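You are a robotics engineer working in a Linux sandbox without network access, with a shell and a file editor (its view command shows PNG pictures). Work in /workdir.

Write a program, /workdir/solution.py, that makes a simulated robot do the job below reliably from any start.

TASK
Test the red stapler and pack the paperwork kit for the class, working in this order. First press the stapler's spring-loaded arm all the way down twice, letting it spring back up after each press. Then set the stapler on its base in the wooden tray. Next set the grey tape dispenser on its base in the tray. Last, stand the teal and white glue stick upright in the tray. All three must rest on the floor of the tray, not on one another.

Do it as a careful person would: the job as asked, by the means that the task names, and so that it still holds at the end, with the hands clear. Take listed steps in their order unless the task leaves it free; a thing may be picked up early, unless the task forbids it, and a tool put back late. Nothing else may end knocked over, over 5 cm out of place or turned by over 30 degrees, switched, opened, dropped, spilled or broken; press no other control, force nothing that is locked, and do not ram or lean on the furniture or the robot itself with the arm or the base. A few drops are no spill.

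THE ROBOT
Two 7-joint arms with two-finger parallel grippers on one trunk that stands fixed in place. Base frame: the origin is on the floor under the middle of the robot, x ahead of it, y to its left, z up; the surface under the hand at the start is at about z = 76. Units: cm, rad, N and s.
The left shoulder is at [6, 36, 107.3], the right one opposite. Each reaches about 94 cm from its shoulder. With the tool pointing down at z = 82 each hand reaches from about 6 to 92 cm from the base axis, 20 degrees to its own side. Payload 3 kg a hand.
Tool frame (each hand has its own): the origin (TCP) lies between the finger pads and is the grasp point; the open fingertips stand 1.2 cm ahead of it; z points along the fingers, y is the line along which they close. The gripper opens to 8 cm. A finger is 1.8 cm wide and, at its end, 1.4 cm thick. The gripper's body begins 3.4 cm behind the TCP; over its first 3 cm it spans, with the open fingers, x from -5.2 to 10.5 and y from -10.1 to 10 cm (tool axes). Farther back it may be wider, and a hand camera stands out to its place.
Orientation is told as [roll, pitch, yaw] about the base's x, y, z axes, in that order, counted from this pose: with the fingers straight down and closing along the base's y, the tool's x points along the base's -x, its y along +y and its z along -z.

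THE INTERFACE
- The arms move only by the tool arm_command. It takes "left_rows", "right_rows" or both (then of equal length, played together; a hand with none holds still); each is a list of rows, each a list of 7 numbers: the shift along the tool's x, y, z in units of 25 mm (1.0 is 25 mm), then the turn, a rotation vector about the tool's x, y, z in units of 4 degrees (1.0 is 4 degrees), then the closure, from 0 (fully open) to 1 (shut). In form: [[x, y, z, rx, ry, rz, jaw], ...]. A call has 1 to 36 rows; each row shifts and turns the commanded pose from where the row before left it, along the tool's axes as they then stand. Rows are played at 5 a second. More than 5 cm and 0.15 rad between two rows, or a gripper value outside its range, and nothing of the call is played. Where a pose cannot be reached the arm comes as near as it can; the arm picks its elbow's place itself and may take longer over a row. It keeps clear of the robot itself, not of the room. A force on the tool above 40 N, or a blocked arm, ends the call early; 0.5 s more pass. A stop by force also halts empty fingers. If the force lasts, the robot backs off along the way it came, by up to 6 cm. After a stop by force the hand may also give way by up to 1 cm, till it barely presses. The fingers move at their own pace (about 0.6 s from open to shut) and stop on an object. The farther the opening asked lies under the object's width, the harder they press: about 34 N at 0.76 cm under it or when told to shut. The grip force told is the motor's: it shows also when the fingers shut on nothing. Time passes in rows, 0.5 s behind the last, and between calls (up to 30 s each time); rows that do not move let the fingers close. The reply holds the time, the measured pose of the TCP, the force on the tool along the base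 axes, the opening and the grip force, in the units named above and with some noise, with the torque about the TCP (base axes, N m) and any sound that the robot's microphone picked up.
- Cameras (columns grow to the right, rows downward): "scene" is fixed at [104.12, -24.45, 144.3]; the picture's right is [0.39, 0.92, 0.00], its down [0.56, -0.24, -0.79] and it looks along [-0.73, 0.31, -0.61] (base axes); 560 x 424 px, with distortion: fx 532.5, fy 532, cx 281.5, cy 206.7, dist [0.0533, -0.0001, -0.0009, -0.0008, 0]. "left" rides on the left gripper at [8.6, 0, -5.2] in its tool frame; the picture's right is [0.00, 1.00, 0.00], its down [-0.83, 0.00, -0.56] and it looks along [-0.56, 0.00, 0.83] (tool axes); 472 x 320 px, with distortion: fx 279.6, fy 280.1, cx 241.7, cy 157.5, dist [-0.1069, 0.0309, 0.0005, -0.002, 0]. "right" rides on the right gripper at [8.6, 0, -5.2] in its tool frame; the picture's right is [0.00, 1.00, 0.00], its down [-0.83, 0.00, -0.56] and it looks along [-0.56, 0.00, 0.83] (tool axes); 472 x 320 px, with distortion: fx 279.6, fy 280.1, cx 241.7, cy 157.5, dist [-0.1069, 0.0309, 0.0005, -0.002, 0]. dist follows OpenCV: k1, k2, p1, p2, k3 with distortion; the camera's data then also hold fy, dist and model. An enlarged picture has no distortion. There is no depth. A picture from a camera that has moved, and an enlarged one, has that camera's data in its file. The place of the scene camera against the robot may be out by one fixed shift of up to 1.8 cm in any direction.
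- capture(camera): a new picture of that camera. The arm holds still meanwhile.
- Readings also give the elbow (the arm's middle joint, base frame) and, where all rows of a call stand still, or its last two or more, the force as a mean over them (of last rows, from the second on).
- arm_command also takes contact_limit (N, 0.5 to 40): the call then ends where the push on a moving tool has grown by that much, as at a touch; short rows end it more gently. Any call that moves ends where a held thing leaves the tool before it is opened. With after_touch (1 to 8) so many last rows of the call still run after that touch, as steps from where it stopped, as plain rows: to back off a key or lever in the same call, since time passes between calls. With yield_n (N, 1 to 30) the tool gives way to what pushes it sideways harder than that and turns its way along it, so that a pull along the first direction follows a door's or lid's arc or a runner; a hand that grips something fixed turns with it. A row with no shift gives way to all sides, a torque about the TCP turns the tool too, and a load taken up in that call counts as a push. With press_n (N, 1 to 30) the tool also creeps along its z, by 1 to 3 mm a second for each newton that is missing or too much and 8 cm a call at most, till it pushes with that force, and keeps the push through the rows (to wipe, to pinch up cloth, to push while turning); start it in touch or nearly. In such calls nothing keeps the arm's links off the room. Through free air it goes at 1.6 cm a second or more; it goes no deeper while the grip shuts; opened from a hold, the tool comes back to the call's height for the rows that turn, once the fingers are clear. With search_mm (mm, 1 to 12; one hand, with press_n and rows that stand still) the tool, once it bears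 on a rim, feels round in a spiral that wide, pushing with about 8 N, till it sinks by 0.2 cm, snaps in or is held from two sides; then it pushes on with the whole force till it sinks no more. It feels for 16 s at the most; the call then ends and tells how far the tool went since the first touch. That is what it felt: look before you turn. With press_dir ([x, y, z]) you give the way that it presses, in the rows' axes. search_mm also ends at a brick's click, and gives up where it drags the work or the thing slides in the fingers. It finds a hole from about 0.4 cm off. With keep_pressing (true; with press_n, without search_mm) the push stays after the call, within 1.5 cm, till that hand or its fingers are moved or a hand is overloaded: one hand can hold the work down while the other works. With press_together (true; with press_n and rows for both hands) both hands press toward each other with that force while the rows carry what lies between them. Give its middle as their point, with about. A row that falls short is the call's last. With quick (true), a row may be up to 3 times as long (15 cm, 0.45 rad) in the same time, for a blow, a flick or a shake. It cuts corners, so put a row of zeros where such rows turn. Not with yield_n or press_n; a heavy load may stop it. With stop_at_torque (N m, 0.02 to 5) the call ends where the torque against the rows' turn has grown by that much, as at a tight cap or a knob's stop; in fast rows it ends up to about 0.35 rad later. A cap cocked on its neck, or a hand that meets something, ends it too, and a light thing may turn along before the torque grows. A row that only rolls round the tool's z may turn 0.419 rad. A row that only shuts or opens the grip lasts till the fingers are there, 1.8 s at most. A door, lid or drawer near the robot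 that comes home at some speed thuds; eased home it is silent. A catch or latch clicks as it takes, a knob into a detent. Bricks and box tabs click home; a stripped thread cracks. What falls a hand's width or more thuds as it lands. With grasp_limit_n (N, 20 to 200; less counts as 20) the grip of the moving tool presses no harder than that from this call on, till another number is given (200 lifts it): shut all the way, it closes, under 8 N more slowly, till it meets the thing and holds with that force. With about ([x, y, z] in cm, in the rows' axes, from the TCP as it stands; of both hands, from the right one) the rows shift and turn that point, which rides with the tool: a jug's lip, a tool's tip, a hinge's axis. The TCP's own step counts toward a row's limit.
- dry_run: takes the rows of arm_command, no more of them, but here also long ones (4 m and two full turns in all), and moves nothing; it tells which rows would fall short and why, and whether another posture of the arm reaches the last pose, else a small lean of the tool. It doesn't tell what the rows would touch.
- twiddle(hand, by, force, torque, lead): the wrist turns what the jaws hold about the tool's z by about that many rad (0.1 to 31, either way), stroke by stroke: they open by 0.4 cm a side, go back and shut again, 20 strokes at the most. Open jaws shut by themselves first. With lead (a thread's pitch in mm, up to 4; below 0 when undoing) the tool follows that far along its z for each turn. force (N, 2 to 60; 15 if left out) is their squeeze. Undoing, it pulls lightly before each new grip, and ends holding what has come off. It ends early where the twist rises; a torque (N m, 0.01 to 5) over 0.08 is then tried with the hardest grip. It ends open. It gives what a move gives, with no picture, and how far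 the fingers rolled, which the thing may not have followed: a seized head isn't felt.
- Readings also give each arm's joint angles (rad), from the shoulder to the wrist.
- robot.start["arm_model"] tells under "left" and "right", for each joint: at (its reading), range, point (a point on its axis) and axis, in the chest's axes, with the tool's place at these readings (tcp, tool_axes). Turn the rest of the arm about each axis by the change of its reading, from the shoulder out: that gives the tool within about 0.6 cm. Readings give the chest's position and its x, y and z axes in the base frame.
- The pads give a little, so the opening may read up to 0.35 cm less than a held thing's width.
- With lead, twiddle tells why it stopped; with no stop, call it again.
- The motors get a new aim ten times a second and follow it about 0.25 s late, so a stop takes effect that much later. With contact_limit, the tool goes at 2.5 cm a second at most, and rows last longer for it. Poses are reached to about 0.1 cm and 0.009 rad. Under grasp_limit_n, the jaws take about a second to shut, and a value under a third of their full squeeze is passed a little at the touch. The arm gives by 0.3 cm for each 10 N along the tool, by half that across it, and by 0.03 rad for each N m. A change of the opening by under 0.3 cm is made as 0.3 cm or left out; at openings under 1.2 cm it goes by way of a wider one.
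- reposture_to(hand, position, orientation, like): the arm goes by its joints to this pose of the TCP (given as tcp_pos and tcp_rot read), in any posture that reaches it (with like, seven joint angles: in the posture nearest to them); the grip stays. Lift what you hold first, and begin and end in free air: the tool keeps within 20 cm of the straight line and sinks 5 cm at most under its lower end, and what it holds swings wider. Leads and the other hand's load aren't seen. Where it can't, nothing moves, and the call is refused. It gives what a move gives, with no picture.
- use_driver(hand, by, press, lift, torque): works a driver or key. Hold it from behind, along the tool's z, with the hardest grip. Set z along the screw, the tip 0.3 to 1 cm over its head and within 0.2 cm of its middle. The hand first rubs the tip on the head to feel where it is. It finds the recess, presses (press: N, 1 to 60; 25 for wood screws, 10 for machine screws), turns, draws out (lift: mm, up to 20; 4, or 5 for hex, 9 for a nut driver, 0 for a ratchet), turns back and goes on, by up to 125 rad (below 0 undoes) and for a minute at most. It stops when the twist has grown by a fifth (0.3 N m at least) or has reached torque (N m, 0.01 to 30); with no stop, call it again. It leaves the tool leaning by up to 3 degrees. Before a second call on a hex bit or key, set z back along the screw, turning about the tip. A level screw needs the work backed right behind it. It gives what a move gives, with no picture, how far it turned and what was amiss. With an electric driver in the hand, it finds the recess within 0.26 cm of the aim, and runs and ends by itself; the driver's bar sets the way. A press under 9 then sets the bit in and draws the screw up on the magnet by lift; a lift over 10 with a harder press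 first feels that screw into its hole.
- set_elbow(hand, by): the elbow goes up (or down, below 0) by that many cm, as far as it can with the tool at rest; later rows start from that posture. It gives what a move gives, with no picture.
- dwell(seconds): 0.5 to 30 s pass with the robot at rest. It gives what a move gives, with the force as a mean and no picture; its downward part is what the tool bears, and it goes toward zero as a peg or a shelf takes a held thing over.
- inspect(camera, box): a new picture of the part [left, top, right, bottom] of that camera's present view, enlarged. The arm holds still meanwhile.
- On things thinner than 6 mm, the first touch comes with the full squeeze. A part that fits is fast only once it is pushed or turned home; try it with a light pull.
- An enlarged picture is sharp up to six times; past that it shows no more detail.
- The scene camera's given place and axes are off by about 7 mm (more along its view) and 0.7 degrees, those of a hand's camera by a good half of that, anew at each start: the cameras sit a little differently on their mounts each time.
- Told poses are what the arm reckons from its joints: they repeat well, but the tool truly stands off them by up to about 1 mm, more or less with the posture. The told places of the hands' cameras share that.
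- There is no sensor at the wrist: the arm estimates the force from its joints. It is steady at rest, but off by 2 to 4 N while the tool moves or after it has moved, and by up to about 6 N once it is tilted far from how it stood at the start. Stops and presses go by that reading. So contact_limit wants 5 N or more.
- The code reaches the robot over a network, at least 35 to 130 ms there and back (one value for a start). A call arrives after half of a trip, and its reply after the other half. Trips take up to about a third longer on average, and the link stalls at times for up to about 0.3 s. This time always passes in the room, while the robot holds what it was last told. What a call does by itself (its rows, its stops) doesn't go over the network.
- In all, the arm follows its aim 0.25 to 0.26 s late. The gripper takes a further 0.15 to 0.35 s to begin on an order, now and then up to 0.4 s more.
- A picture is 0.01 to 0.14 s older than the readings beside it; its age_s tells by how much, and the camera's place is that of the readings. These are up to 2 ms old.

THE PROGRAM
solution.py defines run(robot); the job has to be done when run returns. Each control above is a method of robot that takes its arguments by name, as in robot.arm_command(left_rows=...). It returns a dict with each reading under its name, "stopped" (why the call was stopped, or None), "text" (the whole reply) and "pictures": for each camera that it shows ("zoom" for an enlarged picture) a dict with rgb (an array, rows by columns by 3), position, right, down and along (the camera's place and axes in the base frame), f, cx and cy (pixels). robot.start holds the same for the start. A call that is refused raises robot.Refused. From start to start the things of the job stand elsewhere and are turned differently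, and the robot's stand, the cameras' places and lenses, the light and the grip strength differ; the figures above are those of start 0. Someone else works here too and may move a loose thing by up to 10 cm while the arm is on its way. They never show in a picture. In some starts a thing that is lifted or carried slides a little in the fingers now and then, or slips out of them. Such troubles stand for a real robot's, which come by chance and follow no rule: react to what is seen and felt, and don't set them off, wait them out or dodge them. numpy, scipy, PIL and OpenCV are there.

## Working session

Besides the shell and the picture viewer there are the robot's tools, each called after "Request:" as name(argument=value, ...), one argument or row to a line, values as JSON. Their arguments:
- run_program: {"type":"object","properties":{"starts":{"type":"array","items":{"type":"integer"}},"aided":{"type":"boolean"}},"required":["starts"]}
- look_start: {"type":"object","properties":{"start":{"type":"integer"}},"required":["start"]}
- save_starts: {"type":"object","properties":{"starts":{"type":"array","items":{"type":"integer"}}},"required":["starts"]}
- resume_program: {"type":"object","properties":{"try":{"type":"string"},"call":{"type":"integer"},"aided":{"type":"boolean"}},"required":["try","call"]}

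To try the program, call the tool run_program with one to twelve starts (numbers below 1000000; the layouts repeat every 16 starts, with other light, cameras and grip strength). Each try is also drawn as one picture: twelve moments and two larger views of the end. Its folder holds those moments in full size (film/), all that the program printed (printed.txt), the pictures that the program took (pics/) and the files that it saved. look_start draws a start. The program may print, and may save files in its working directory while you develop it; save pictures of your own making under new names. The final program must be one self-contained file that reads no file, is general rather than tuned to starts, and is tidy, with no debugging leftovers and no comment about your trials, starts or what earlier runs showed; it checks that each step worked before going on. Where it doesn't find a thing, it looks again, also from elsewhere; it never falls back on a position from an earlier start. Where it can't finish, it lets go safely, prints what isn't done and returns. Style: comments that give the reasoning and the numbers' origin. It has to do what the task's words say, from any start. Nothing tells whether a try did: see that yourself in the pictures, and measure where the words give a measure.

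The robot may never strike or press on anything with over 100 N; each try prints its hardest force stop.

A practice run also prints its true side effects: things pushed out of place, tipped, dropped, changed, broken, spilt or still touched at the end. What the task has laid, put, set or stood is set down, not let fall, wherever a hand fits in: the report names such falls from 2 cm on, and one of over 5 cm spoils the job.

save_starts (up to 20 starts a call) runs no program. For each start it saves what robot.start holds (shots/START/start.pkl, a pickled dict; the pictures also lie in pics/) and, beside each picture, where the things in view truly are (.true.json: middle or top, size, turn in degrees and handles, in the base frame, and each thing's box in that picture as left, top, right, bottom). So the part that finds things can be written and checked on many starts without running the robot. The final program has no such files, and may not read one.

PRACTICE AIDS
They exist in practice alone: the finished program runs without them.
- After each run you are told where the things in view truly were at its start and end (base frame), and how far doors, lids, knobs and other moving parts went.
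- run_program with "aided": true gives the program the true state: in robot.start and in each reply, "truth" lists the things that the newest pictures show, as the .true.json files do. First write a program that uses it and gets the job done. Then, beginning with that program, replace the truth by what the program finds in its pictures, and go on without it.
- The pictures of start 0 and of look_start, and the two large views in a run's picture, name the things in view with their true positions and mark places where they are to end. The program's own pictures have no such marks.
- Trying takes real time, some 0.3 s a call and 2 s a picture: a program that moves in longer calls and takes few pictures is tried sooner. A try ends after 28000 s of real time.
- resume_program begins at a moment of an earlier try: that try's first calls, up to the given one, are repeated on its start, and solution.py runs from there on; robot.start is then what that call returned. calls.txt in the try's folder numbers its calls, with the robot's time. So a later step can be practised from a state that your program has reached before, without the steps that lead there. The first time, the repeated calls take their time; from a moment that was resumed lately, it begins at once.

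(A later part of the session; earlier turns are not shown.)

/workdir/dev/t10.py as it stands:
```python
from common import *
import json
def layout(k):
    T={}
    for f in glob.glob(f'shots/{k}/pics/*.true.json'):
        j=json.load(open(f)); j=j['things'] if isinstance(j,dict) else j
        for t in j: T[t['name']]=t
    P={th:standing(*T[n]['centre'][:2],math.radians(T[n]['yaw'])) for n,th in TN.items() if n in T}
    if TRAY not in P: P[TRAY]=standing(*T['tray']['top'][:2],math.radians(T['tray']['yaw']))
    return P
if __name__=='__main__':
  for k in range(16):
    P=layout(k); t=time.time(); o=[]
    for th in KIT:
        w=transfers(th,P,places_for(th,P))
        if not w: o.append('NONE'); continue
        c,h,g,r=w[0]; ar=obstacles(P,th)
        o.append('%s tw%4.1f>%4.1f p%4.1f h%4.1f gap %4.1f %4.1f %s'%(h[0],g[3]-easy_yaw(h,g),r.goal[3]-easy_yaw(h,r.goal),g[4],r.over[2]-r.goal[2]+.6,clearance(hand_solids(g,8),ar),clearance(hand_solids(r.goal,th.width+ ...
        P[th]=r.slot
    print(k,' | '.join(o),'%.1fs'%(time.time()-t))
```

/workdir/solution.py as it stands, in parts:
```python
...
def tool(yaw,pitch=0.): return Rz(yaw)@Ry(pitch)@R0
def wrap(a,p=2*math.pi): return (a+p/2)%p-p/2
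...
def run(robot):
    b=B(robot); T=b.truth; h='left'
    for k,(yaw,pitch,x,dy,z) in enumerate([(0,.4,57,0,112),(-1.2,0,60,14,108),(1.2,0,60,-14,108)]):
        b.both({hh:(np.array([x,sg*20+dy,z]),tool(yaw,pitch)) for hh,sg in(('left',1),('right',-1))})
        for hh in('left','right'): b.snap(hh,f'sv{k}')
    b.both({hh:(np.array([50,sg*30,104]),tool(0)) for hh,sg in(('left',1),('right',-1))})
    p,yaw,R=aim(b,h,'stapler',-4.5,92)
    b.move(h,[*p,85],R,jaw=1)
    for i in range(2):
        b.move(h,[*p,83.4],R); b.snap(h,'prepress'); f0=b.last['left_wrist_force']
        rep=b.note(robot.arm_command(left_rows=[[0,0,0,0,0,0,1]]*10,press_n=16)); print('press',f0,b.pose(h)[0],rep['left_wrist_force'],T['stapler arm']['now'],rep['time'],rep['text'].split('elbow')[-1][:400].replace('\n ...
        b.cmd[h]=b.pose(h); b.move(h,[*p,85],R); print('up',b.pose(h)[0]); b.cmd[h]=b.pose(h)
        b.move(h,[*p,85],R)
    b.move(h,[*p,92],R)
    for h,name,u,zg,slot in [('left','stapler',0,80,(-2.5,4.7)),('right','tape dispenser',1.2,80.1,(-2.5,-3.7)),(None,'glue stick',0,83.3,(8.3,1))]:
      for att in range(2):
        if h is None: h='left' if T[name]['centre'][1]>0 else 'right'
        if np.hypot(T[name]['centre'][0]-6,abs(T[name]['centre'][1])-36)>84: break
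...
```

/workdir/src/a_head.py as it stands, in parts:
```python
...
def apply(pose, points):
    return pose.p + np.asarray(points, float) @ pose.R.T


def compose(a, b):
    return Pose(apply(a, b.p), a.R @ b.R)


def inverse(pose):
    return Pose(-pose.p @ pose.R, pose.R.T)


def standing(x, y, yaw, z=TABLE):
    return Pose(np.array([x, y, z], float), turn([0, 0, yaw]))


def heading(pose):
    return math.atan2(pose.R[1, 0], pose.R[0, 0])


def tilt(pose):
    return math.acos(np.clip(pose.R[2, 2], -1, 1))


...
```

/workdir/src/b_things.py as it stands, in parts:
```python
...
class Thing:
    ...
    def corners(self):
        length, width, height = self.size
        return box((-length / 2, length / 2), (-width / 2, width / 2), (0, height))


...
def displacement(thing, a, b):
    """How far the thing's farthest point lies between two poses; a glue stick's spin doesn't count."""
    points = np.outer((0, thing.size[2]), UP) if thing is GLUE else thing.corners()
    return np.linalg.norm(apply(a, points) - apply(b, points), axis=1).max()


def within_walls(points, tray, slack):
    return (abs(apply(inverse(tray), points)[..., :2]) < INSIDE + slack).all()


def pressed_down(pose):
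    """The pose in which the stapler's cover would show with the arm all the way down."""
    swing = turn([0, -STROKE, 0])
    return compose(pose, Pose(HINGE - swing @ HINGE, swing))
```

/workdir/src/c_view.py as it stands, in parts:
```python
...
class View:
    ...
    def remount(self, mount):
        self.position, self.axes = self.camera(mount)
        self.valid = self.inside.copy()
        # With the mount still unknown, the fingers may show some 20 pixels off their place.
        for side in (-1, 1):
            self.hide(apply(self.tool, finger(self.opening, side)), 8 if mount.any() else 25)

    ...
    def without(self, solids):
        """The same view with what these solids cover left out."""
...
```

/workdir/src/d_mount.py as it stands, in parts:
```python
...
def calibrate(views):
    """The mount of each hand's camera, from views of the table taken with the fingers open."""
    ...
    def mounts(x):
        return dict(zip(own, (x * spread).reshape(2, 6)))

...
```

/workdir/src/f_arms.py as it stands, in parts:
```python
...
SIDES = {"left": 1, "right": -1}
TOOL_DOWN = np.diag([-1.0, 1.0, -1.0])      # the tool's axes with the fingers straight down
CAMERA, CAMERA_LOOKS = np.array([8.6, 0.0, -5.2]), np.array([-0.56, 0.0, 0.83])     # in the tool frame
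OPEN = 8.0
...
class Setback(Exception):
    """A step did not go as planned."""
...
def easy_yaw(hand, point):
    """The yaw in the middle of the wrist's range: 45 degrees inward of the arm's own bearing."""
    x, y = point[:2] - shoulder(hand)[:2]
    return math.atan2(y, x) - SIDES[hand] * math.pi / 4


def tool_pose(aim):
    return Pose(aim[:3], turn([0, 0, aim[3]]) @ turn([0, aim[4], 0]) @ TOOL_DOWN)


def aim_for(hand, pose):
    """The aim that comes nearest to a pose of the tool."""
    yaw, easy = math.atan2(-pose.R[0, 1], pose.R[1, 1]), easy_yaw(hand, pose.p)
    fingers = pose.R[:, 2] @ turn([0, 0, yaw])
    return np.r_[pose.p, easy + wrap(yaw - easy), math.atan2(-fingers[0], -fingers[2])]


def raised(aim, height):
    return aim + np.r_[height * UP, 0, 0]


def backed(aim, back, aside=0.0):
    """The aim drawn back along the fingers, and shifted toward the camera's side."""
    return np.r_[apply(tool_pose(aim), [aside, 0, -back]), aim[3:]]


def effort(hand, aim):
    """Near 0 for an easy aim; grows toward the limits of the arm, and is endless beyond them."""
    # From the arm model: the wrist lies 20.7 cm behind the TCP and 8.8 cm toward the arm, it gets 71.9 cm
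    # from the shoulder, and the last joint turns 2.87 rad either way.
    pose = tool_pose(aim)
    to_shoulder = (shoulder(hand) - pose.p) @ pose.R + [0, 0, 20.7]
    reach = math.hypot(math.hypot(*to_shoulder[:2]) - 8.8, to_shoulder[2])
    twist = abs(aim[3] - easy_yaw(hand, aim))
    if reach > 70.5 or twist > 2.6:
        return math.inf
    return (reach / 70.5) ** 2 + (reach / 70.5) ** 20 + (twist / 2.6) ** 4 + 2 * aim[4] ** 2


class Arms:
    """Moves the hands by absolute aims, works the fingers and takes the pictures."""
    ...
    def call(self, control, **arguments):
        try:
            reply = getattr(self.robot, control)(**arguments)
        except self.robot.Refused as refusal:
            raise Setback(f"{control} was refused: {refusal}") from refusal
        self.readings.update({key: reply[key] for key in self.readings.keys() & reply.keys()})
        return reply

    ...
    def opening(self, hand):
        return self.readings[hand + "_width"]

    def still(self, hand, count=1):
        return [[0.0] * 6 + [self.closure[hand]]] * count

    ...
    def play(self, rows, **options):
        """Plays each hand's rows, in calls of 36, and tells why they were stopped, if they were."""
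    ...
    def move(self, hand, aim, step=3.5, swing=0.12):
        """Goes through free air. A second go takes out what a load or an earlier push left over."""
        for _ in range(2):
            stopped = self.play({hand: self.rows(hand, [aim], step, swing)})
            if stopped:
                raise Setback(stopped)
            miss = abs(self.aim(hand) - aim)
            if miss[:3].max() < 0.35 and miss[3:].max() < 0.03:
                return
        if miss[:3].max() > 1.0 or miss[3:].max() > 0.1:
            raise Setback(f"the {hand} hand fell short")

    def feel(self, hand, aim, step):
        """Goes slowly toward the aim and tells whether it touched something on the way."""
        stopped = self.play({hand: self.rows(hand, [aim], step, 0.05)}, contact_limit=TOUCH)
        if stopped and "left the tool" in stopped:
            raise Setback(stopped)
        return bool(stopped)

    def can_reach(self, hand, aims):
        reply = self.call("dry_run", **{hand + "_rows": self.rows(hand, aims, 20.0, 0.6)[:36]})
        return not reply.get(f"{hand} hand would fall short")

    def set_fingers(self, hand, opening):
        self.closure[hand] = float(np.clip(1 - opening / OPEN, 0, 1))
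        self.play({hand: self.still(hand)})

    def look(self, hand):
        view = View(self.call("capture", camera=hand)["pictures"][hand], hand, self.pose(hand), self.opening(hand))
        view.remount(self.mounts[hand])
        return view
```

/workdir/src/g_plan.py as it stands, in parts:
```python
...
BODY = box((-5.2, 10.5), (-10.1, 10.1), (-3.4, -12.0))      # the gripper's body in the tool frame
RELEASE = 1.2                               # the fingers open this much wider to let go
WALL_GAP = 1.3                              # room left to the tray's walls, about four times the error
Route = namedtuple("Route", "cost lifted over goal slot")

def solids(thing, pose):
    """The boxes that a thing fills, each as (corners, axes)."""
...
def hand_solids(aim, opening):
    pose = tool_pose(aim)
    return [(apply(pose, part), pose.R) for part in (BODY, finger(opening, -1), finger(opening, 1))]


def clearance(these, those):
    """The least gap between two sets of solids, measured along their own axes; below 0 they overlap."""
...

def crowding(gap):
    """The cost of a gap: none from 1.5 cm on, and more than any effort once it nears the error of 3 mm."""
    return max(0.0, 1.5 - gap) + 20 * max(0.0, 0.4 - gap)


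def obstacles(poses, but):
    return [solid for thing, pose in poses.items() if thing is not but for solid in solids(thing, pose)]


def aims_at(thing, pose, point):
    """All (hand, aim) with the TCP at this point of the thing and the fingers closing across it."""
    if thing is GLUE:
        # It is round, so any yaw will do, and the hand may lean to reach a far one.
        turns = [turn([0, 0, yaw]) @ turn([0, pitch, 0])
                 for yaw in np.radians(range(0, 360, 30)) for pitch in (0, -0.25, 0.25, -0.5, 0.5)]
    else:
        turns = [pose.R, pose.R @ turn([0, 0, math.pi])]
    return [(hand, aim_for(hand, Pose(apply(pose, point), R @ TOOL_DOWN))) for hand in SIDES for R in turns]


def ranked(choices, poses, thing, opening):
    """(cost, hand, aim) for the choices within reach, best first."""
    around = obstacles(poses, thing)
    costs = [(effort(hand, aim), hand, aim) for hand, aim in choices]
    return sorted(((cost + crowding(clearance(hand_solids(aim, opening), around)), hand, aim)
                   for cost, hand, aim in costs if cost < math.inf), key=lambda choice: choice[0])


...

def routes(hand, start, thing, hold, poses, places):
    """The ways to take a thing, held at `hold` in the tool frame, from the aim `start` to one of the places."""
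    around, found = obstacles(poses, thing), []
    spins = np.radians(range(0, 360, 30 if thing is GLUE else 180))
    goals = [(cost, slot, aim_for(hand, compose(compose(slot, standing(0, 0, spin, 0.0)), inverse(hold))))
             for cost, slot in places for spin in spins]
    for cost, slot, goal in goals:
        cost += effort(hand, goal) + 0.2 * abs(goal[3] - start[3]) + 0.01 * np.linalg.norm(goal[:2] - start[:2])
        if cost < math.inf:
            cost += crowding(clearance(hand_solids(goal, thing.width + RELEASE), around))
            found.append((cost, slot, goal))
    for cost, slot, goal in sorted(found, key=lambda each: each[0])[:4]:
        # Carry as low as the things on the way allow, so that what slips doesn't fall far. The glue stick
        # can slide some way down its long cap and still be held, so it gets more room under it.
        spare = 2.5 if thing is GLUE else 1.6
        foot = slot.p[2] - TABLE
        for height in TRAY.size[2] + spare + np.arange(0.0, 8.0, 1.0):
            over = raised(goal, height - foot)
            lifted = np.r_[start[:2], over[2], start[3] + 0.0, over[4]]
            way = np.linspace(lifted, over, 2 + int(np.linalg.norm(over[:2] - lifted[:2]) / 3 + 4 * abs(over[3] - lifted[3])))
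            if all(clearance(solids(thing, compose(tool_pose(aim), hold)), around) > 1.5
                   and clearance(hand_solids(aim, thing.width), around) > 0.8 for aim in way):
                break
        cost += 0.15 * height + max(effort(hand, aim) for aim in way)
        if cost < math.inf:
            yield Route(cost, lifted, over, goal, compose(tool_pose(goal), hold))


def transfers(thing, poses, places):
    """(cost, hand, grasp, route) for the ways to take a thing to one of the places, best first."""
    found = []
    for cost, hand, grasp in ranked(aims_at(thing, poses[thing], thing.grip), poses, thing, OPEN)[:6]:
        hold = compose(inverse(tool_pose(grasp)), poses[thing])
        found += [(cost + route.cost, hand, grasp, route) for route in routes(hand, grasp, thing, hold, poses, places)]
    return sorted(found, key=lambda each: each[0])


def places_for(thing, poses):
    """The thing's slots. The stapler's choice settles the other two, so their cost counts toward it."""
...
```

```bash
cd /workdir && python3 - <<'E'
s=open('src/g_plan.py').read()
s=s.replace('''RELEASE = 1.2                               # the fingers open this much wider to let go
WALL_GAP = 1.3                              # room left to the tray's walls, about four times the error
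Route = namedtuple("Route", "cost lifted over goal slot")''','''RELEASE = 1.1                               # the fingers open this much wider to let go
WALL_GAP = 1.2                              # room left to the tray's walls, four times the error of 3 mm
Route = namedtuple("Route", "cost way goal slot")''')
s=s.replace(s[s.index('def crowding'):s.index('def aims_at')],'''def obstacles(poses, *but):
    return [solid for thing, pose in poses.items() if thing not in but for solid in solids(thing, pose)]


def crowding(these, poses, but):
    """The cost of the gaps to the other things: none from 1.5 cm on, more than any effort under 3 mm."""
    gaps = np.array([clearance(these, solids(thing, pose)) for thing, pose in poses.items() if thing is not but])
    return (np.maximum(1.5 - gaps, 0) + 20 * np.maximum(0.3 - gaps, 0)).sum()


''')
s=s.replace('''    around = obstacles(poses, thing)
    costs = [(effort(hand, aim), hand, aim) for hand, aim in choices]
    return sorted(((cost + crowding(clearance(hand_solids(aim, opening), around)), hand, aim)''','''    costs = [(effort(hand, aim), hand, aim) for hand, aim in choices]
    return sorted(((cost + crowding(hand_solids(aim, opening), poses, thing), hand, aim)''')
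s=s.replace(s[s.index('def routes'):s.index('def transfers')],'''def way_to(start, goal, thing, hold, poses):
    """Aims from above `start` to above `goal`, as low as may be, so that what slips doesn't fall far."""
    # The glue stick can slide 2 cm down its long cap and still be held, so it gets more room over the rim.
    foot = TABLE + TRAY.size[2] + (2.5 if thing is GLUE else 1.6)
    count = 3 + int(np.linalg.norm(goal[:2] - start[:2]) / 2.5 + abs(goal[3] - start[3]) / 0.2)
    way, around = np.linspace(start, goal, count), obstacles(poses, thing, TRAY)
    for aim in way:
        aim[2] += foot - apply(compose(tool_pose(aim), hold), thing.corners())[:, 2].min()
        while (clearance(solids(thing, compose(tool_pose(aim), hold)), around) < 1.5
               or clearance(hand_solids(aim, thing.width), around) < 0.8):
            aim[2] += 1.0
    heights = np.pad(way[:, 2], 1, "edge")
    way[:, 2] = np.max([heights[:-2], heights[1:-1], heights[2:]], axis=0)      # climb early, come down late
    return way


def routes(hand, start, thing, hold, poses, places):
    """The ways to take a thing, held at `hold` in the tool frame, from the aim `start` to one of the places."""
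    goals = []
    for (cost, slot), spin in itertools.product(places, np.radians(range(0, 360, 30 if thing is GLUE else 180))):
        goal = aim_for(hand, compose(compose(slot, standing(0, 0, spin, 0.0)), inverse(hold)))
        cost += effort(hand, goal) + 0.2 * abs(goal[3] - start[3]) + 0.01 * np.linalg.norm(goal[:2] - start[:2])
        if cost < math.inf:
            goals.append((cost + crowding(hand_solids(goal, thing.width + RELEASE), poses, thing), goal))
    for cost, goal in sorted(goals, key=lambda each: each[0])[:4]:
        way = way_to(start, goal, thing, hold, poses)
        cost += 0.15 * (way[:, 2].max() - goal[2]) + max(effort(hand, aim) for aim in way)
        if cost < math.inf:
            yield Route(cost, way, goal, compose(tool_pose(goal), hold))


''')
open('src/g_plan.py','w').write(s)
s=open('src/f_arms.py').read()
s=s.replace('''    return (reach / 70.5) ** 2 + (reach / 70.5) ** 20 + (twist / 2.6) ** 4 + 2 * aim[4] ** 2''','''    across = max(0.0, -SIDES[hand] * aim[1]) / 40
    return (reach / 70.5) ** 2 + (reach / 70.5) ** 20 + (twist / 2.6) ** 4 + 2 * aim[4] ** 2 + across''')
open('src/f_arms.py','w').write(s)
s=open('dev/t10.py').read()
s=s.replace("r.over[2]-r.goal[2]","r.way[:,2].max()-r.goal[2]").replace("ar=obstacles(P,th)","ar=obstacles(P,th,TRAY)").replace("th.width+1.2","th.width+RELEASE")
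open('dev/t10.py','w').write(s)
E
cat > src/h_job.py <<'E'
# ---------------------------------------------------------------- the job

# Both hands look at once, 24 cm to either side of these aims: straight down, then from the left and from
# the right. From some 35 cm up, that shows the table from both arms' sides and each thing several times.
SURVEY = ((57, 0, 112, 0.0, 0.4), (60, 12, 108, -1.2, 0.0), (60, -12, 108, 1.2, 0.0))
SEARCH = ((55, 0), (55, 35), (55, -35), (80, 0), (75, 35), (75, -35))       # spots that cover the reach
CRUISE = TABLE + 16.0                       # the fingers are then 5 cm over the tallest thing
FOUND = 0.45                                # true sightings score 0.6 or more, lookalikes 0.4 or less
ATTEMPTS = 8


class Unfinished(Exception):
    """The job can't be taken further."""


class Job:
    def __init__(self, robot):
        self.arms = Arms(robot)
        self.poses = {}                     # where each thing was last seen
        self.holding = None                 # (hand, thing, its pose in the tool frame, the aim it was taken at)
        self.false_alarms = 0
        self.presses = 0
        self.packed = []

    # ---- moving about

    def rise(self, hand):
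        here = self.arms.aim(hand)
        if here[2] < CRUISE - 1:
            # Drawing back along leaning fingers also brings a stretched arm in.
            self.arms.move(hand, backed(here, (CRUISE - here[2]) / max(math.cos(here[4]), 0.7)))

    def park(self, hand):
        """Takes a hand out to its own side, clear of all that the other one may have to reach."""
        side = SIDES[hand]
        aim = np.array([44.0, 54.0 * side, 104.0, -0.6 * side, 0.0])
        if np.linalg.norm(self.arms.aim(hand)[:3] - aim[:3]) > 5:
            self.rise(hand)
            self.arms.move(hand, aim, 4.5)

    def reachable(self, hand, aims):
        """Makes way for this hand and asks the robot whether it can go through the aims."""
        self.park("left" if hand == "right" else "right")
        self.rise(hand)
        return self.arms.can_reach(hand, aims)

    # ---- looking

    def survey(self):
        views = []
        for aim in SURVEY:
            self.arms.play({hand: self.arms.rows(hand, [np.add(aim, [0, 24 * side, 0, 0, 0])], 4.0, 0.13)
                            for hand, side in SIDES.items()})
            views += [self.arms.look(hand) for hand in SIDES]
        self.arms.mounts = calibrate(views)
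        for view in views:
            view.remount(self.arms.mounts[view.hand])
        for thing in (TRAY, *KIT):
            sighting = self.sight(views, thing)
            if sighting.score > FOUND and sighting.shown > 1.8:
                self.poses[thing] = sighting.pose
            else:
                self.find(thing, sighting.pose)

    def sight(self, views, thing):
        if thing is TRAY:
            views = [view.without(points for points, _ in obstacles(self.poses, TRAY)) for view in views]
        return locate(views, thing, self.poses.get(TRAY))

    def look_round(self, spot, distance, twists=(0.9, 0.0, -0.9)):
        """Views of a spot from several sides, by the hand that gets there more easily."""
        target, options = np.r_[spot[:2], TABLE + 3], {}
        for hand in SIDES:
            aims = []
            for twist in twists:
                tools = [tool_pose(np.r_[target, easy_yaw(hand, target) + (twist + 0.5) * SIDES[hand], pitch])
                         for pitch in (0.0, -0.25, -0.5)]
                tools = [Pose(apply(tool, -CAMERA - distance * CAMERA_LOOKS), tool.R) for tool in tools]
                aims.append(min((aim_for(hand, tool) for tool in tools), key=lambda aim: effort(hand, aim)))
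            options[hand] = aims
        hand = min(SIDES, key=lambda hand: sum(min(effort(hand, aim), 9) for aim in options[hand]))
        views = []
        self.arms.set_fingers(hand, OPEN)
        for aim in options[hand]:
            if self.reachable(hand, [aim]):
                self.arms.move(hand, aim)
                views.append(self.arms.look(hand))
        return views

    def find(self, thing, last):
        """Looks for a thing from several sides: where it was last seen, then all over the table."""
        spots = [np.array(spot, float) for spot in SEARCH]
        if last is not None:
            spots = [last.p[:2]] + sorted(spots, key=lambda spot: np.linalg.norm(spot - last.p[:2]))
        for spot in spots:
            # What shows only at the rim of the views is looked at again from nearer by.
            for distance, twists in ((36 if thing is TRAY else 30, (0.9, 0.0, -0.9)), (34, (-1.3, -0.4, 0.5))):
                views = self.look_round(spot, distance, twists)
                sighting = self.sight(views, thing) if views else Sighting(0.0, 0.0, None)
                if sighting.score > FOUND and sighting.shown > 1.5:
                    self.poses[thing] = sighting.pose
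                    return views
                if sighting.score < 0.2:
                    break
                spot = sighting.pose.p[:2]
        raise Unfinished(f"the {thing.name} can't be found")

    def confirm(self, hand, thing, tolerance, whole=True):
        """Checks in a new picture that the thing is still in its place; a whole view also refines the place."""
        view = self.arms.look(hand)
        sighting = fit([view], thing, self.poses[thing])
        shift = displacement(thing, sighting.pose, self.poses[thing])
        # A glint can spoil one view again and again: ask less each time that nothing had moved after all.
        if sighting.score < FOUND - 0.2 * self.false_alarms or (sighting.score > 0.2 and shift > tolerance):
            raise Setback(f"the {thing.name} is not where it was")
        if whole and sighting.score > FOUND:
            self.poses[thing] = sighting.pose
        return view

    def aim_again(self, hand, aim, thing, point):
        """The aim, brought up to date with the thing's newest pose."""
        choices = [choice for side, choice in aims_at(thing, self.poses[thing], point) if side == hand]
        return min(choices, key=lambda choice: abs(choice - aim)[3:].sum())

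    def hover_aim(self, hand, aim, thing):
        """Over the thing's middle and 4 cm to the camera's side, so that all of it shows beyond the fingers."""
        middle = apply(self.poses[thing], np.multiply(thing.grip, UP))
        return backed(np.r_[middle, aim[3:]], 12.0, 4.0)

    # ---- pressing the stapler

    def press(self):
        """Presses the arm down with the shut fingers, as many times as are still missing."""
        point = np.array([PRESS_AT, 0.0, PRESSED_TOP + 1.2])        # the fingertips are 1.2 cm ahead of the TCP
        for _, hand, aim in ranked(aims_at(STAPLER, self.poses[STAPLER], point), self.poses, STAPLER, 0.0):
            if self.reachable(hand, [self.hover_aim(hand, aim, STAPLER), aim]):
                break
        else:
            raise Unfinished("the stapler is out of reach")
        self.arms.closure[hand] = 1.0
        self.arms.move(hand, self.hover_aim(hand, aim, STAPLER))
        self.confirm(hand, STAPLER, 1.5)
        while self.presses < 2:
            aim = self.aim_again(hand, aim, STAPLER, point)
            self.arms.move(hand, raised(aim, 4.5))
            if self.arms.feel(hand, raised(aim, 2.3), 0.5):          # the cover at rest is 1.5 cm over the aim
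                raise Setback("something is in the way over the stapler")
            self.confirm(hand, STAPLER, 1.5, whole=False)
            self.push_home(hand, aim)
            self.presses += 1
            self.arms.move(hand, raised(aim, 4.5), 1.0)
            self.arms.move(hand, self.hover_aim(hand, aim, STAPLER))
            self.check_sprung_back(hand)

    def push_home(self, hand, aim):
        """Pushes on past the end of the stroke till the stop shows: twice the spring's force, at its height."""
        idle = self.arms.readings[hand + "_wrist_force"][2]
        rows = self.arms.rows(hand, [raised(aim, -0.6)], 0.4, 0.05)  # the arm gives 0.3 cm for each 10 N
        for _ in range(3):
            if self.arms.play({hand: rows + self.arms.still(hand, 3)}):
                break
            force = self.arms.readings[hand + "_wrist_force"][2] - idle
            height = self.arms.aim(hand)[2] - aim[2]
            if force > 12 and abs(height) < 0.35:
                return
            if force > 12 or height < -0.35:
                break
            rows = [[0.0, 0.0, 0.2 / 2.5, 0.0, 0.0, 0.0, 1.0]]
        raise Setback("the stapler's arm was not felt to reach its stop")

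    def check_sprung_back(self, hand):
        for _ in range(3):
            view = self.confirm(hand, STAPLER, 2.0)
            pose = self.poses[STAPLER]
            if fit([view], STAPLER, pose).score > fit([view], STAPLER, pressed_down(pose)).score - 0.05:
                return
            self.arms.call("dwell", seconds=1.0)
        raise Unfinished("the stapler's arm stays down")

    # ---- packing

    def pack(self, thing):
        for _, hand, grasp, route in transfers(thing, self.poses, places_for(thing, self.poses))[:12]:
            if self.reachable(hand, [self.hover_aim(hand, grasp, thing), grasp, route.way[0], route.way[-1], route.goal]):
                break
        else:
            raise Unfinished(f"the {thing.name} can't be brought into the tray")
        self.pick(hand, thing, grasp)
        goal = self.carry([(0.0, route.slot)])
        self.set_down(goal)
        self.arms.move(hand, self.hover_aim(hand, goal, thing))
        view = self.confirm(hand, thing, 1.5)
        self.check_tray(view)
        if not self.stands_in_tray(thing):
            raise Setback(f"the {thing.name} is not in the tray")
        self.packed.append(thing)

    def pick(self, hand, thing, grasp):
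        self.arms.closure[hand] = 0.0
        self.arms.move(hand, self.hover_aim(hand, grasp, thing))
        self.confirm(hand, thing, 1.5)
        self.arms.move(hand, backed(self.aim_again(hand, grasp, thing, thing.grip), 6.0))
        self.confirm(hand, thing, 0.8)
        grasp = self.aim_again(hand, grasp, thing, thing.grip)
        # A stop on the way down may be the force reading's own drift, so it is tried once more.
        if all(self.arms.feel(hand, grasp, 0.5) and self.arms.aim(hand)[2] > grasp[2] + 0.5 for _ in range(2)):
            raise Setback(f"the hand touched something on its way to the {thing.name}")
        self.confirm(hand, thing, 1.2, whole=False)
        self.arms.set_fingers(hand, 0.0)
        self.arms.play({hand: self.arms.still(hand, 2)})
        if abs(self.arms.opening(hand) - thing.width) > 0.5:
            raise Setback(f"the fingers did not close on the {thing.name}")
        hold = compose(inverse(tool_pose(np.r_[grasp[:2], self.arms.aim(hand)[2], grasp[3:]])), self.poses[thing])
        self.holding = (hand, thing, hold, grasp)

    def check_hold(self):
        """Looks at the held thing and at the tray, and tells whether either has shifted."""
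        hand, thing, hold, grasp = self.holding
        if abs(self.arms.opening(hand) - thing.width) > 0.7:
            raise Setback(f"the {thing.name} has slipped out")
        view = self.arms.look(hand)
        pose = compose(view.tool, hold)
        # Between the pads it can slide two ways and pivot; it can't move across them.
        x, y, z = view.tool.R.T
        freedom = np.array([[*0.7 * x, 0, 0, 0], [*1.5 * z, 0, 0, 0], [*0.15 * y, 0, 0, 0],
                            [*0.12 * np.cross(y, pose.p - view.tool.p), *0.12 * y]])
        starts = [Pose(pose.p - slide * UP, pose.R) for slide in (0.0, 1.2, 2.4)]
        sighting = max((fit([view], thing, start, freedom) for start in starts), key=lambda each: each.score)
        slid = (sighting.score > max(FOUND, fit([view], thing, pose, 0.2 * freedom).score + 0.1)
                and displacement(thing, sighting.pose, pose) > 0.6)
        if slid:
            pose = sighting.pose
            self.holding = (hand, thing, compose(inverse(view.tool), pose), grasp)
        self.poses[thing] = pose
        self.check_tray(view)
        return slid

    def check_tray(self, view):
        view = view.without(points for points, _ in obstacles(self.poses, TRAY))
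        sighting = fit([view], TRAY, self.poses[TRAY])
        if sighting.shown > 0.12 and sighting.score < 0.3 - 0.2 * self.false_alarms:
            raise Setback("the tray is not where it was")
        if sighting.shown > 0.55 and sighting.score > 0.6:
            self.poses[TRAY] = sighting.pose

    def carry(self, places):
        """Takes the held thing to above one of the places, and gives the aim at which it will stand there."""
        for _ in range(5):
            hand, thing, hold, _ = self.holding
            found = routes(hand, self.arms.aim(hand), thing, hold, self.poses, places)
            route = min(found, key=lambda each: each.cost, default=None)
            if route is None:
                break
            for leg in [route.way[:1]] + np.array_split(route.way[1:], math.ceil(len(route.way) / 7)):
                # Gently: 5 cm a second straight up, 10 cm a second along the way.
                stopped = self.arms.play({hand: self.arms.rows(hand, leg, 1.0 if len(leg) == 1 else 2.0, 0.1)})
                if stopped or np.linalg.norm(self.arms.aim(hand)[:3] - leg[-1, :3]) > 1.0:
                    raise Setback(stopped or f"the {hand} hand fell short")
                if self.check_hold():
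                    break
            else:
                return route.goal
        raise Setback(f"the {thing.name} can't be set down as it is held")

    def lower(self, hand, goal):
        """Lowers the held thing till it bears on something, and tells how far over the goal that is."""
        for depth in (0.6, 1.5):
            if self.arms.feel(hand, raised(goal, -depth), 0.25):
                break
        return self.arms.aim(hand)[2] - goal[2]

    def set_down(self, goal):
        hand, thing, hold, _ = self.holding
        level = compose(tool_pose(goal), hold).p[2]
        for _ in range(3):
            if self.lower(hand, goal) < 0.5:
                break
            # Too high: it has slid in the fingers, or stands on something, or the force reading drifted.
            self.check_hold()
            if apply(self.poses[thing], thing.corners())[:, 2].min() < level + 0.5:
                break
        else:
            raise Setback(f"the {thing.name} met something on its way down")
        self.let_go(level)

    def let_go(self, level):
        hand, thing, hold, _ = self.holding
        pose = compose(self.arms.pose(hand), hold)
        self.poses[thing] = standing(*pose.p[:2], heading(pose), level)
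        self.holding = None
        self.arms.set_fingers(hand, thing.width + RELEASE)
        self.arms.move(hand, raised(self.arms.aim(hand), 5.0), 1.5)
        self.arms.closure[hand] = 0.0

    def stands_in_tray(self, thing):
        pose = self.poses[thing]
        return (tilt(pose) < 0.1 and abs(pose.p[2] - FLOOR) < 0.5
                and within_walls(apply(pose, thing.corners()), self.poses[TRAY], 0.6))

    # ---- coping

    def free_hands(self):
        """Puts what is still held back where it was taken, and lifts both hands, open, off the work."""
        if self.holding:
            hand, thing, hold, grasp = self.holding
            try:
                if abs(self.arms.opening(hand) - thing.width) < 0.7:
                    way = way_to(self.arms.aim(hand), grasp, thing, hold, self.poses)
                    if not self.arms.play({hand: self.arms.rows(hand, way, 1.5, 0.1)}):
                        self.lower(hand, grasp)
                        self.let_go(TABLE)
            except Setback:
                pass
            if self.holding:
                self.poses[thing] = compose(self.arms.pose(hand), hold)
                self.holding = None
        for hand in SIDES:
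            if self.arms.aim(hand)[2] < CRUISE - 1:
                if self.arms.opening(hand) > 1.0:
                    self.arms.set_fingers(hand, self.arms.opening(hand) + RELEASE)
                self.rise(hand)

    def recover(self, thing):
        """After a setback: frees the hands, then finds the thing and the tray anew."""
        self.free_hands()
        before = dict(self.poses)
        views = self.find(thing, before[thing])
        if self.sight_again(views, TRAY) is None:
            self.find(TRAY, before[TRAY])
        moved = max(displacement(each, before[each], self.poses[each]) for each in (thing, TRAY))
        self.false_alarms = self.false_alarms + 1 if moved < 0.8 else 0

    def sight_again(self, views, thing):
        sighting = self.sight(views, thing)
        if sighting.score > FOUND and sighting.shown > 1.0:
            self.poses[thing] = sighting.pose
            return sighting
        return None

    def persist(self, thing, step):
        self.false_alarms = 0
        for attempt in range(ATTEMPTS):
            try:
                if attempt:
                    self.recover(thing)
                return step()
            except Setback as setback:
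                print(f"Setback: {setback}")
        raise Unfinished(f"the {thing.name} gave one setback after another")

    def run(self):
        self.survey()
        self.persist(STAPLER, self.press)
        for thing in KIT:
            self.persist(thing, lambda: self.pack(thing))
        for hand in SIDES:
            self.park(hand)


def run(robot):
    job = Job(robot)
    try:
        job.run()
        print("Done: the stapler is tested and the kit is packed.")
    except (Unfinished, Setback) as reason:
        job.free_hands()
        missing = ["press the stapler twice"] * (job.presses < 2)
        missing += [f"set the {thing.name} in the tray" for thing in KIT if thing not in job.packed]
        print(f"Stopped, as {reason}. Not done: {'; '.join(missing) or 'clear the hands'}.")
E
cat > dev/tail.py <<'E'


# ---- DEV ONLY
import pickle as _pk, time as _time, traceback as _tb, builtins as _bi
_LOG = open('trace.txt', 'w'); _VIEWS = []; _TRUTH = {}; _ST = {'n': 0, 't': 0, 'job': None, 'rel': None}
_NAMES = {'stapler': STAPLER, 'tape dispenser': DISPENSER, 'glue stick': GLUE, 'wooden project tray': TRAY}
np.set_printoptions(precision=2, suppress=True, linewidth=200)
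def _log(*a): _bi.print(_ST['n'], _ST['t'], *a, file=_LOG, flush=True)
def print(*a): _log('PRINT', *a); _bi.print(_ST['n'], _ST['t'], *[str(x)[:110] for x in a])
class _Robot:
    def __init__(s, r): s.r = r; s.start = r.start; s.Refused = r.Refused; s.note(r.start)
    def note(s, rep):
        _ST['t'] = rep.get('time', _ST['t']); t = rep.get('truth'); job = _ST['job']
        if t:
            if isinstance(t, dict): t = t.get('things', t)
            for x in t:
                o = _TRUTH.get(x['name']); _TRUTH[x['name']] = x
                if x['name'] == 'stapler arm' and o and abs(o['now'] - x['now']) > .7: _log('HINGE', x['now'])
                if x['name'] in _NAMES and o and job:
                    if job.holding and job.holding[1] is _NAMES[x['name']]:
                        h = job.holding[0]
                        if h + '_tcp_pos' in rep:
                            R = Rotation.from_euler('xyz', rep[h + '_tcp_rot']).as_matrix() @ TOOL_DOWN; rel = R.T @ (np.array(x['centre']) - rep[h + '_tcp_pos'])
                            if _ST['rel'] is None or np.abs(rel - _ST['rel'][0]).max() > .35 or abs(x['tilt'] - _ST['rel'][1]) > 2:
                                _log('HELD' if _ST['rel'] is None else 'SLID', x['name'], rel, 'tilt', x['tilt'], x['foot_top_z'], rep[h + '_width']); _ST['rel'] = (rel, x['tilt'])
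                    elif np.abs(np.array(x['centre']) - o['centre']).max() > .35: _log('MOVED', x['name'], o['centre'], o['yaw'], '->', x['centre'], x['yaw'], 'tilt', x['tilt'])
        if job and not job.holding: _ST['rel'] = None
        for l in rep['text'].split('\n'):
            if l.startswith(('heard', 'left hand', 'right hand')) or (l.startswith('stopped') and 'as was asked' not in l): _log('TEXT', l[:220])
    def __getattr__(s, k):
        def f(**a):
            rep = getattr(s.r, k)(**a); _ST['n'] += 1; s.note(rep)
            if k == 'capture': _ST['pic'] = rep['pictures'][a['camera']]
            if k == 'dry_run' and not _ST.get('dry'): _ST['dry'] = 1; _log('DRY', {q: v for q, v in rep.items() if q not in ('truth', 'pictures')})
            return rep
        return f
def _wrap(cls, name, after=None):
    g = getattr(cls, name)
    def f(s, *a, **k):
        if not after: _log('>', name, *[x.name if isinstance(x, Thing) else x for x in a if isinstance(x, (Thing, str, np.ndarray))])
        r = g(s, *a, **k)
        if after: after(s, r, *a)
        return r
    setattr(cls, name, f)
def _seen(s, v, hand):
    job = _ST['job']; _VIEWS.append(dict(n=_ST['n'], tag=_tb.extract_stack()[-3].name, hand=hand, pic=_ST['pic'], pose=tuple(v.tool), opening=v.opening, mount=s.mounts[hand], truth=dict(_TRUTH), poses={t.name: tuple(p) for t, p in job.poses.items()}))
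_wrap(Arms, 'look', _seen)
for _n in ('find', 'press', 'push_home', 'pack', 'pick', 'carry', 'set_down', 'let_go', 'recover', 'erect', 'inspect'):
    if hasattr(Job, _n): _wrap(Job, _n)
_wrap(Arms, 'feel', lambda s, r, h, aim, st: _log('feel', r, 'dz', (s.aim(h) - aim)[:3], s.readings[h + '_wrist_force']))
def _err(thing, pose):
    x = [t for n, t in _TRUTH.items() if _NAMES.get(n) is thing]
    if not x or pose is None: return ''
    return 'err %s %.0f' % (apply(pose, [0, 0, 1.6 if thing is STAPLER else thing.size[2] / 2]) - x[0]['centre'], 0 if thing is GLUE else math.degrees(wrap((heading(pose) - math.radians(x[0]['yaw'])) * (2 if thing is TRAY else 1)) / (2 if thing is TRAY else 1)))
_fit, _locate = fit, locate
def fit(views, thing, pose, *a):
    r = _fit(views, thing, pose, *a); who = _tb.extract_stack()[-2].name
    if who not in ('locate', '<genexpr>'): _log('  fit', who, thing.name, '%.2f (%.2f) shift %.2f' % (r.score, r.shown, displacement(thing, r.pose, pose)), _err(thing, r.pose))
    return r
def locate(views, thing, *a):
    r = _locate(views, thing, *a); _log('  locate', thing.name, '%.2f (%.2f)' % (r.score, r.shown), '' if r.pose is None else '%s tilt %.0f' % (r.pose.p, math.degrees(tilt(r.pose))), _err(thing, r.pose)); return r
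_wrap(Job, 'push_home', lambda s, r, h, aim: _log('pressed', s.arms.aim(h)[2] - aim[2], s.arms.readings[h + '_wrist_force']))
_wrap(Job, '__init__', lambda s, r, *a: _ST.update(job=s))
_run = run
def run(robot):
    try: _run(_Robot(robot))
    finally:
        _log('END cpu', round(_time.process_time(), 1), {n: (t['centre'], t['tilt']) for n, t in _TRUTH.items() if n in _NAMES}); _pk.dump(_VIEWS, open('log.pkl', 'wb'))
E
cat > build.py <<'E'
import glob,sys
parts=[open(f).read().strip('\n') for f in sorted(glob.glob('src/*.py'))]
s='\n\n\n'.join(parts)+'\n'
if 'dev' in sys.argv: s+=open('dev/tail.py').read()
for a in sys.argv[1:]:
    if a.endswith('.py'): s+=open(a).read()
open('solution.py','w').write(s); print(s.count('\n'),'lines')
E
python3 dev/t10.py; python3 build.py dev; python3 -c "import ast;ast.parse(open('solution.py').read())"
```

```text
0 l tw-0.2>-0.1 p-0.0 h 4.4 gap 11.4  3.1 [3. 5.] | r tw-0.2> 0.1 p-0.0 h 8.4 gap 14.8  0.4 [ 3. -4.] | l tw-0.4>-0.4 p-0.0 h 8.3 gap  4.1  1.6 [-8. -4.] 1.2s
1 l tw-0.9> 0.3 p-0.0 h 8.4 gap  0.9  5.4 [-3. -5.] | r tw 0.7> 0.8 p-0.0 h 4.4 gap 15.8  0.4 [-3.  4.] | l tw 0.1> 0.3 p-0.0 h 5.3 gap  4.1  2.3 [8. 0.] 1.3s
2 l tw-1.4>-0.6 p-0.0 h 4.4 gap 20.2  8.4 [-3.  5.] | r tw 0.3>-0.3 p-0.0 h 4.4 gap 10.1  0.4 [-3. -4.] | l tw 0.6>-0.8 p-0.5 h 5.3 gap 12.1  2.1 [8. 2.] 0.8s
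3 l tw-0.7>-1.5 p-0.0 h 4.4 gap  6.0  7.6 [ 3. -5.] | r tw 1.1>-1.3 p-0.0 h 4.4 gap 19.1  0.5 [3. 4.] | l tw 0.7> 1.4 p-0.0 h 5.3 gap  4.1  2.1 [-8. -4.] 1.4s
4 l tw 1.2>-0.1 p-0.0 h 4.4 gap  5.6 11.6 [ 3. -5.] | r tw 0.6> 0.1 p-0.0 h 5.4 gap 13.9  0.4 [3. 4.] | l tw-0.5>-0.2 p-0.0 h 5.3 gap  9.9  2.3 [-8. -4.] 1.1s
5 l tw 0.1>-0.0 p-0.0 h 4.4 gap 21.7  0.3 [ 3. -5.] | r tw 0.1> 0.2 p-0.0 h 4.4 gap 17.8  0.5 [3. 4.] | l tw 0.2> 0.4 p-0.0 h 8.3 gap  1.5  1.6 [-8. -4.] 1.0s
6 l tw 0.3> 0.9 p-0.0 h 4.4 gap 25.3  7.8 [-3. -5.] | r tw-0.6>-1.8 p-0.0 h 4.4 gap 21.9  0.5 [-3.  4.] | l tw 0.7> 0.7 p-0.2 h 8.3 gap  1.4  1.5 [ 8. -4.] 1.3s
7 l tw-0.2>-1.4 p-0.0 h 4.4 gap 41.9 19.1 [3. 5.] | r tw 0.4>-1.0 p-0.0 h 4.4 gap 22.6  0.4 [ 3. -4.] | r tw 0.5>-0.8 p-0.0 h 5.3 gap 11.7  1.6 [-8. -4.] 1.1s
8 l tw-0.9>-0.3 p-0.0 h 4.4 gap 27.6  7.4 [-3. -5.] | r tw 0.7> 0.1 p-0.0 h 4.4 gap  9.3  0.4 [-3.  4.] | l tw 1.2>-0.1 p-0.5 h 8.3 gap  4.8  1.4 [8. 0.] 1.3s
9 l tw-0.2>-0.2 p-0.0 h 4.4 gap  6.7  6.9 [ 3. -5.] | r tw-0.1> 0.2 p-0.0 h 5.4 gap 18.4  0.4 [3. 4.] | l tw-0.5>-0.1 p-0.0 h 5.3 gap  5.6  1.5 [-8. -4.] 1.0s
10 l tw 0.6> 1.1 p-0.0 h 4.4 gap 31.3 16.0 [-3.  5.] | r tw 0.3>-1.5 p-0.0 h 4.4 gap 21.3  0.4 [-3. -4.] | l tw 0.8> 1.0 p-0.0 h 5.3 gap  2.9  1.8 [ 8. -2.] 1.4s
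11 l tw-1.0>-0.7 p-0.0 h 4.4 gap 26.3 10.7 [-3.  5.] | r tw-0.1>-0.3 p-0.0 h 4.4 gap 11.1  0.5 [-3. -4.] | l tw-1.4>-1.0 p 0.2 h 5.3 gap  2.4  1.6 [ 8. -2.] 1.4s
12 l tw 0.9>-0.2 p-0.0 h 4.4 gap  9.7 11.7 [ 3. -5.] | r tw-0.9> 0.0 p-0.0 h 4.4 gap 16.0  0.4 [3. 4.] | l tw-0.4>-0.4 p-0.0 h 5.3 gap  2.9  2.2 [-8. -4.] 1.2s
13 l tw 0.7> 1.4 p-0.0 h 4.4 gap 30.2 21.3 [-3.  5.] | r tw-1.0>-1.4 p-0.0 h 4.4 gap 16.4  0.5 [-3. -4.] | r tw-0.7>-1.3 p-0.2 h 5.3 gap  8.3  0.8 [ 8. -4.] 1.6s
14 l tw 0.6> 1.3 p-0.0 h 4.4 gap 34.6 21.0 [-3. -5.] | r tw 0.6>-1.4 p-0.0 h 4.4 gap 28.1  0.5 [-3.  4.] | l tw 0.6> 1.3 p-0.5 h 9.3 gap  3.4  1.7 [ 8. -4.] 1.3s
15 l tw 1.1>-0.5 p-0.0 h 4.4 gap 34.4 17.0 [-3. -5.] | r tw 0.1>-0.1 p-0.0 h 5.4 gap  7.9  0.5 [-3.  4.] | r tw-0.0>-0.3 p-0.0 h 5.3 gap  7.2  1.8 [ 8. -4.] 1.0s
1219 lines
```

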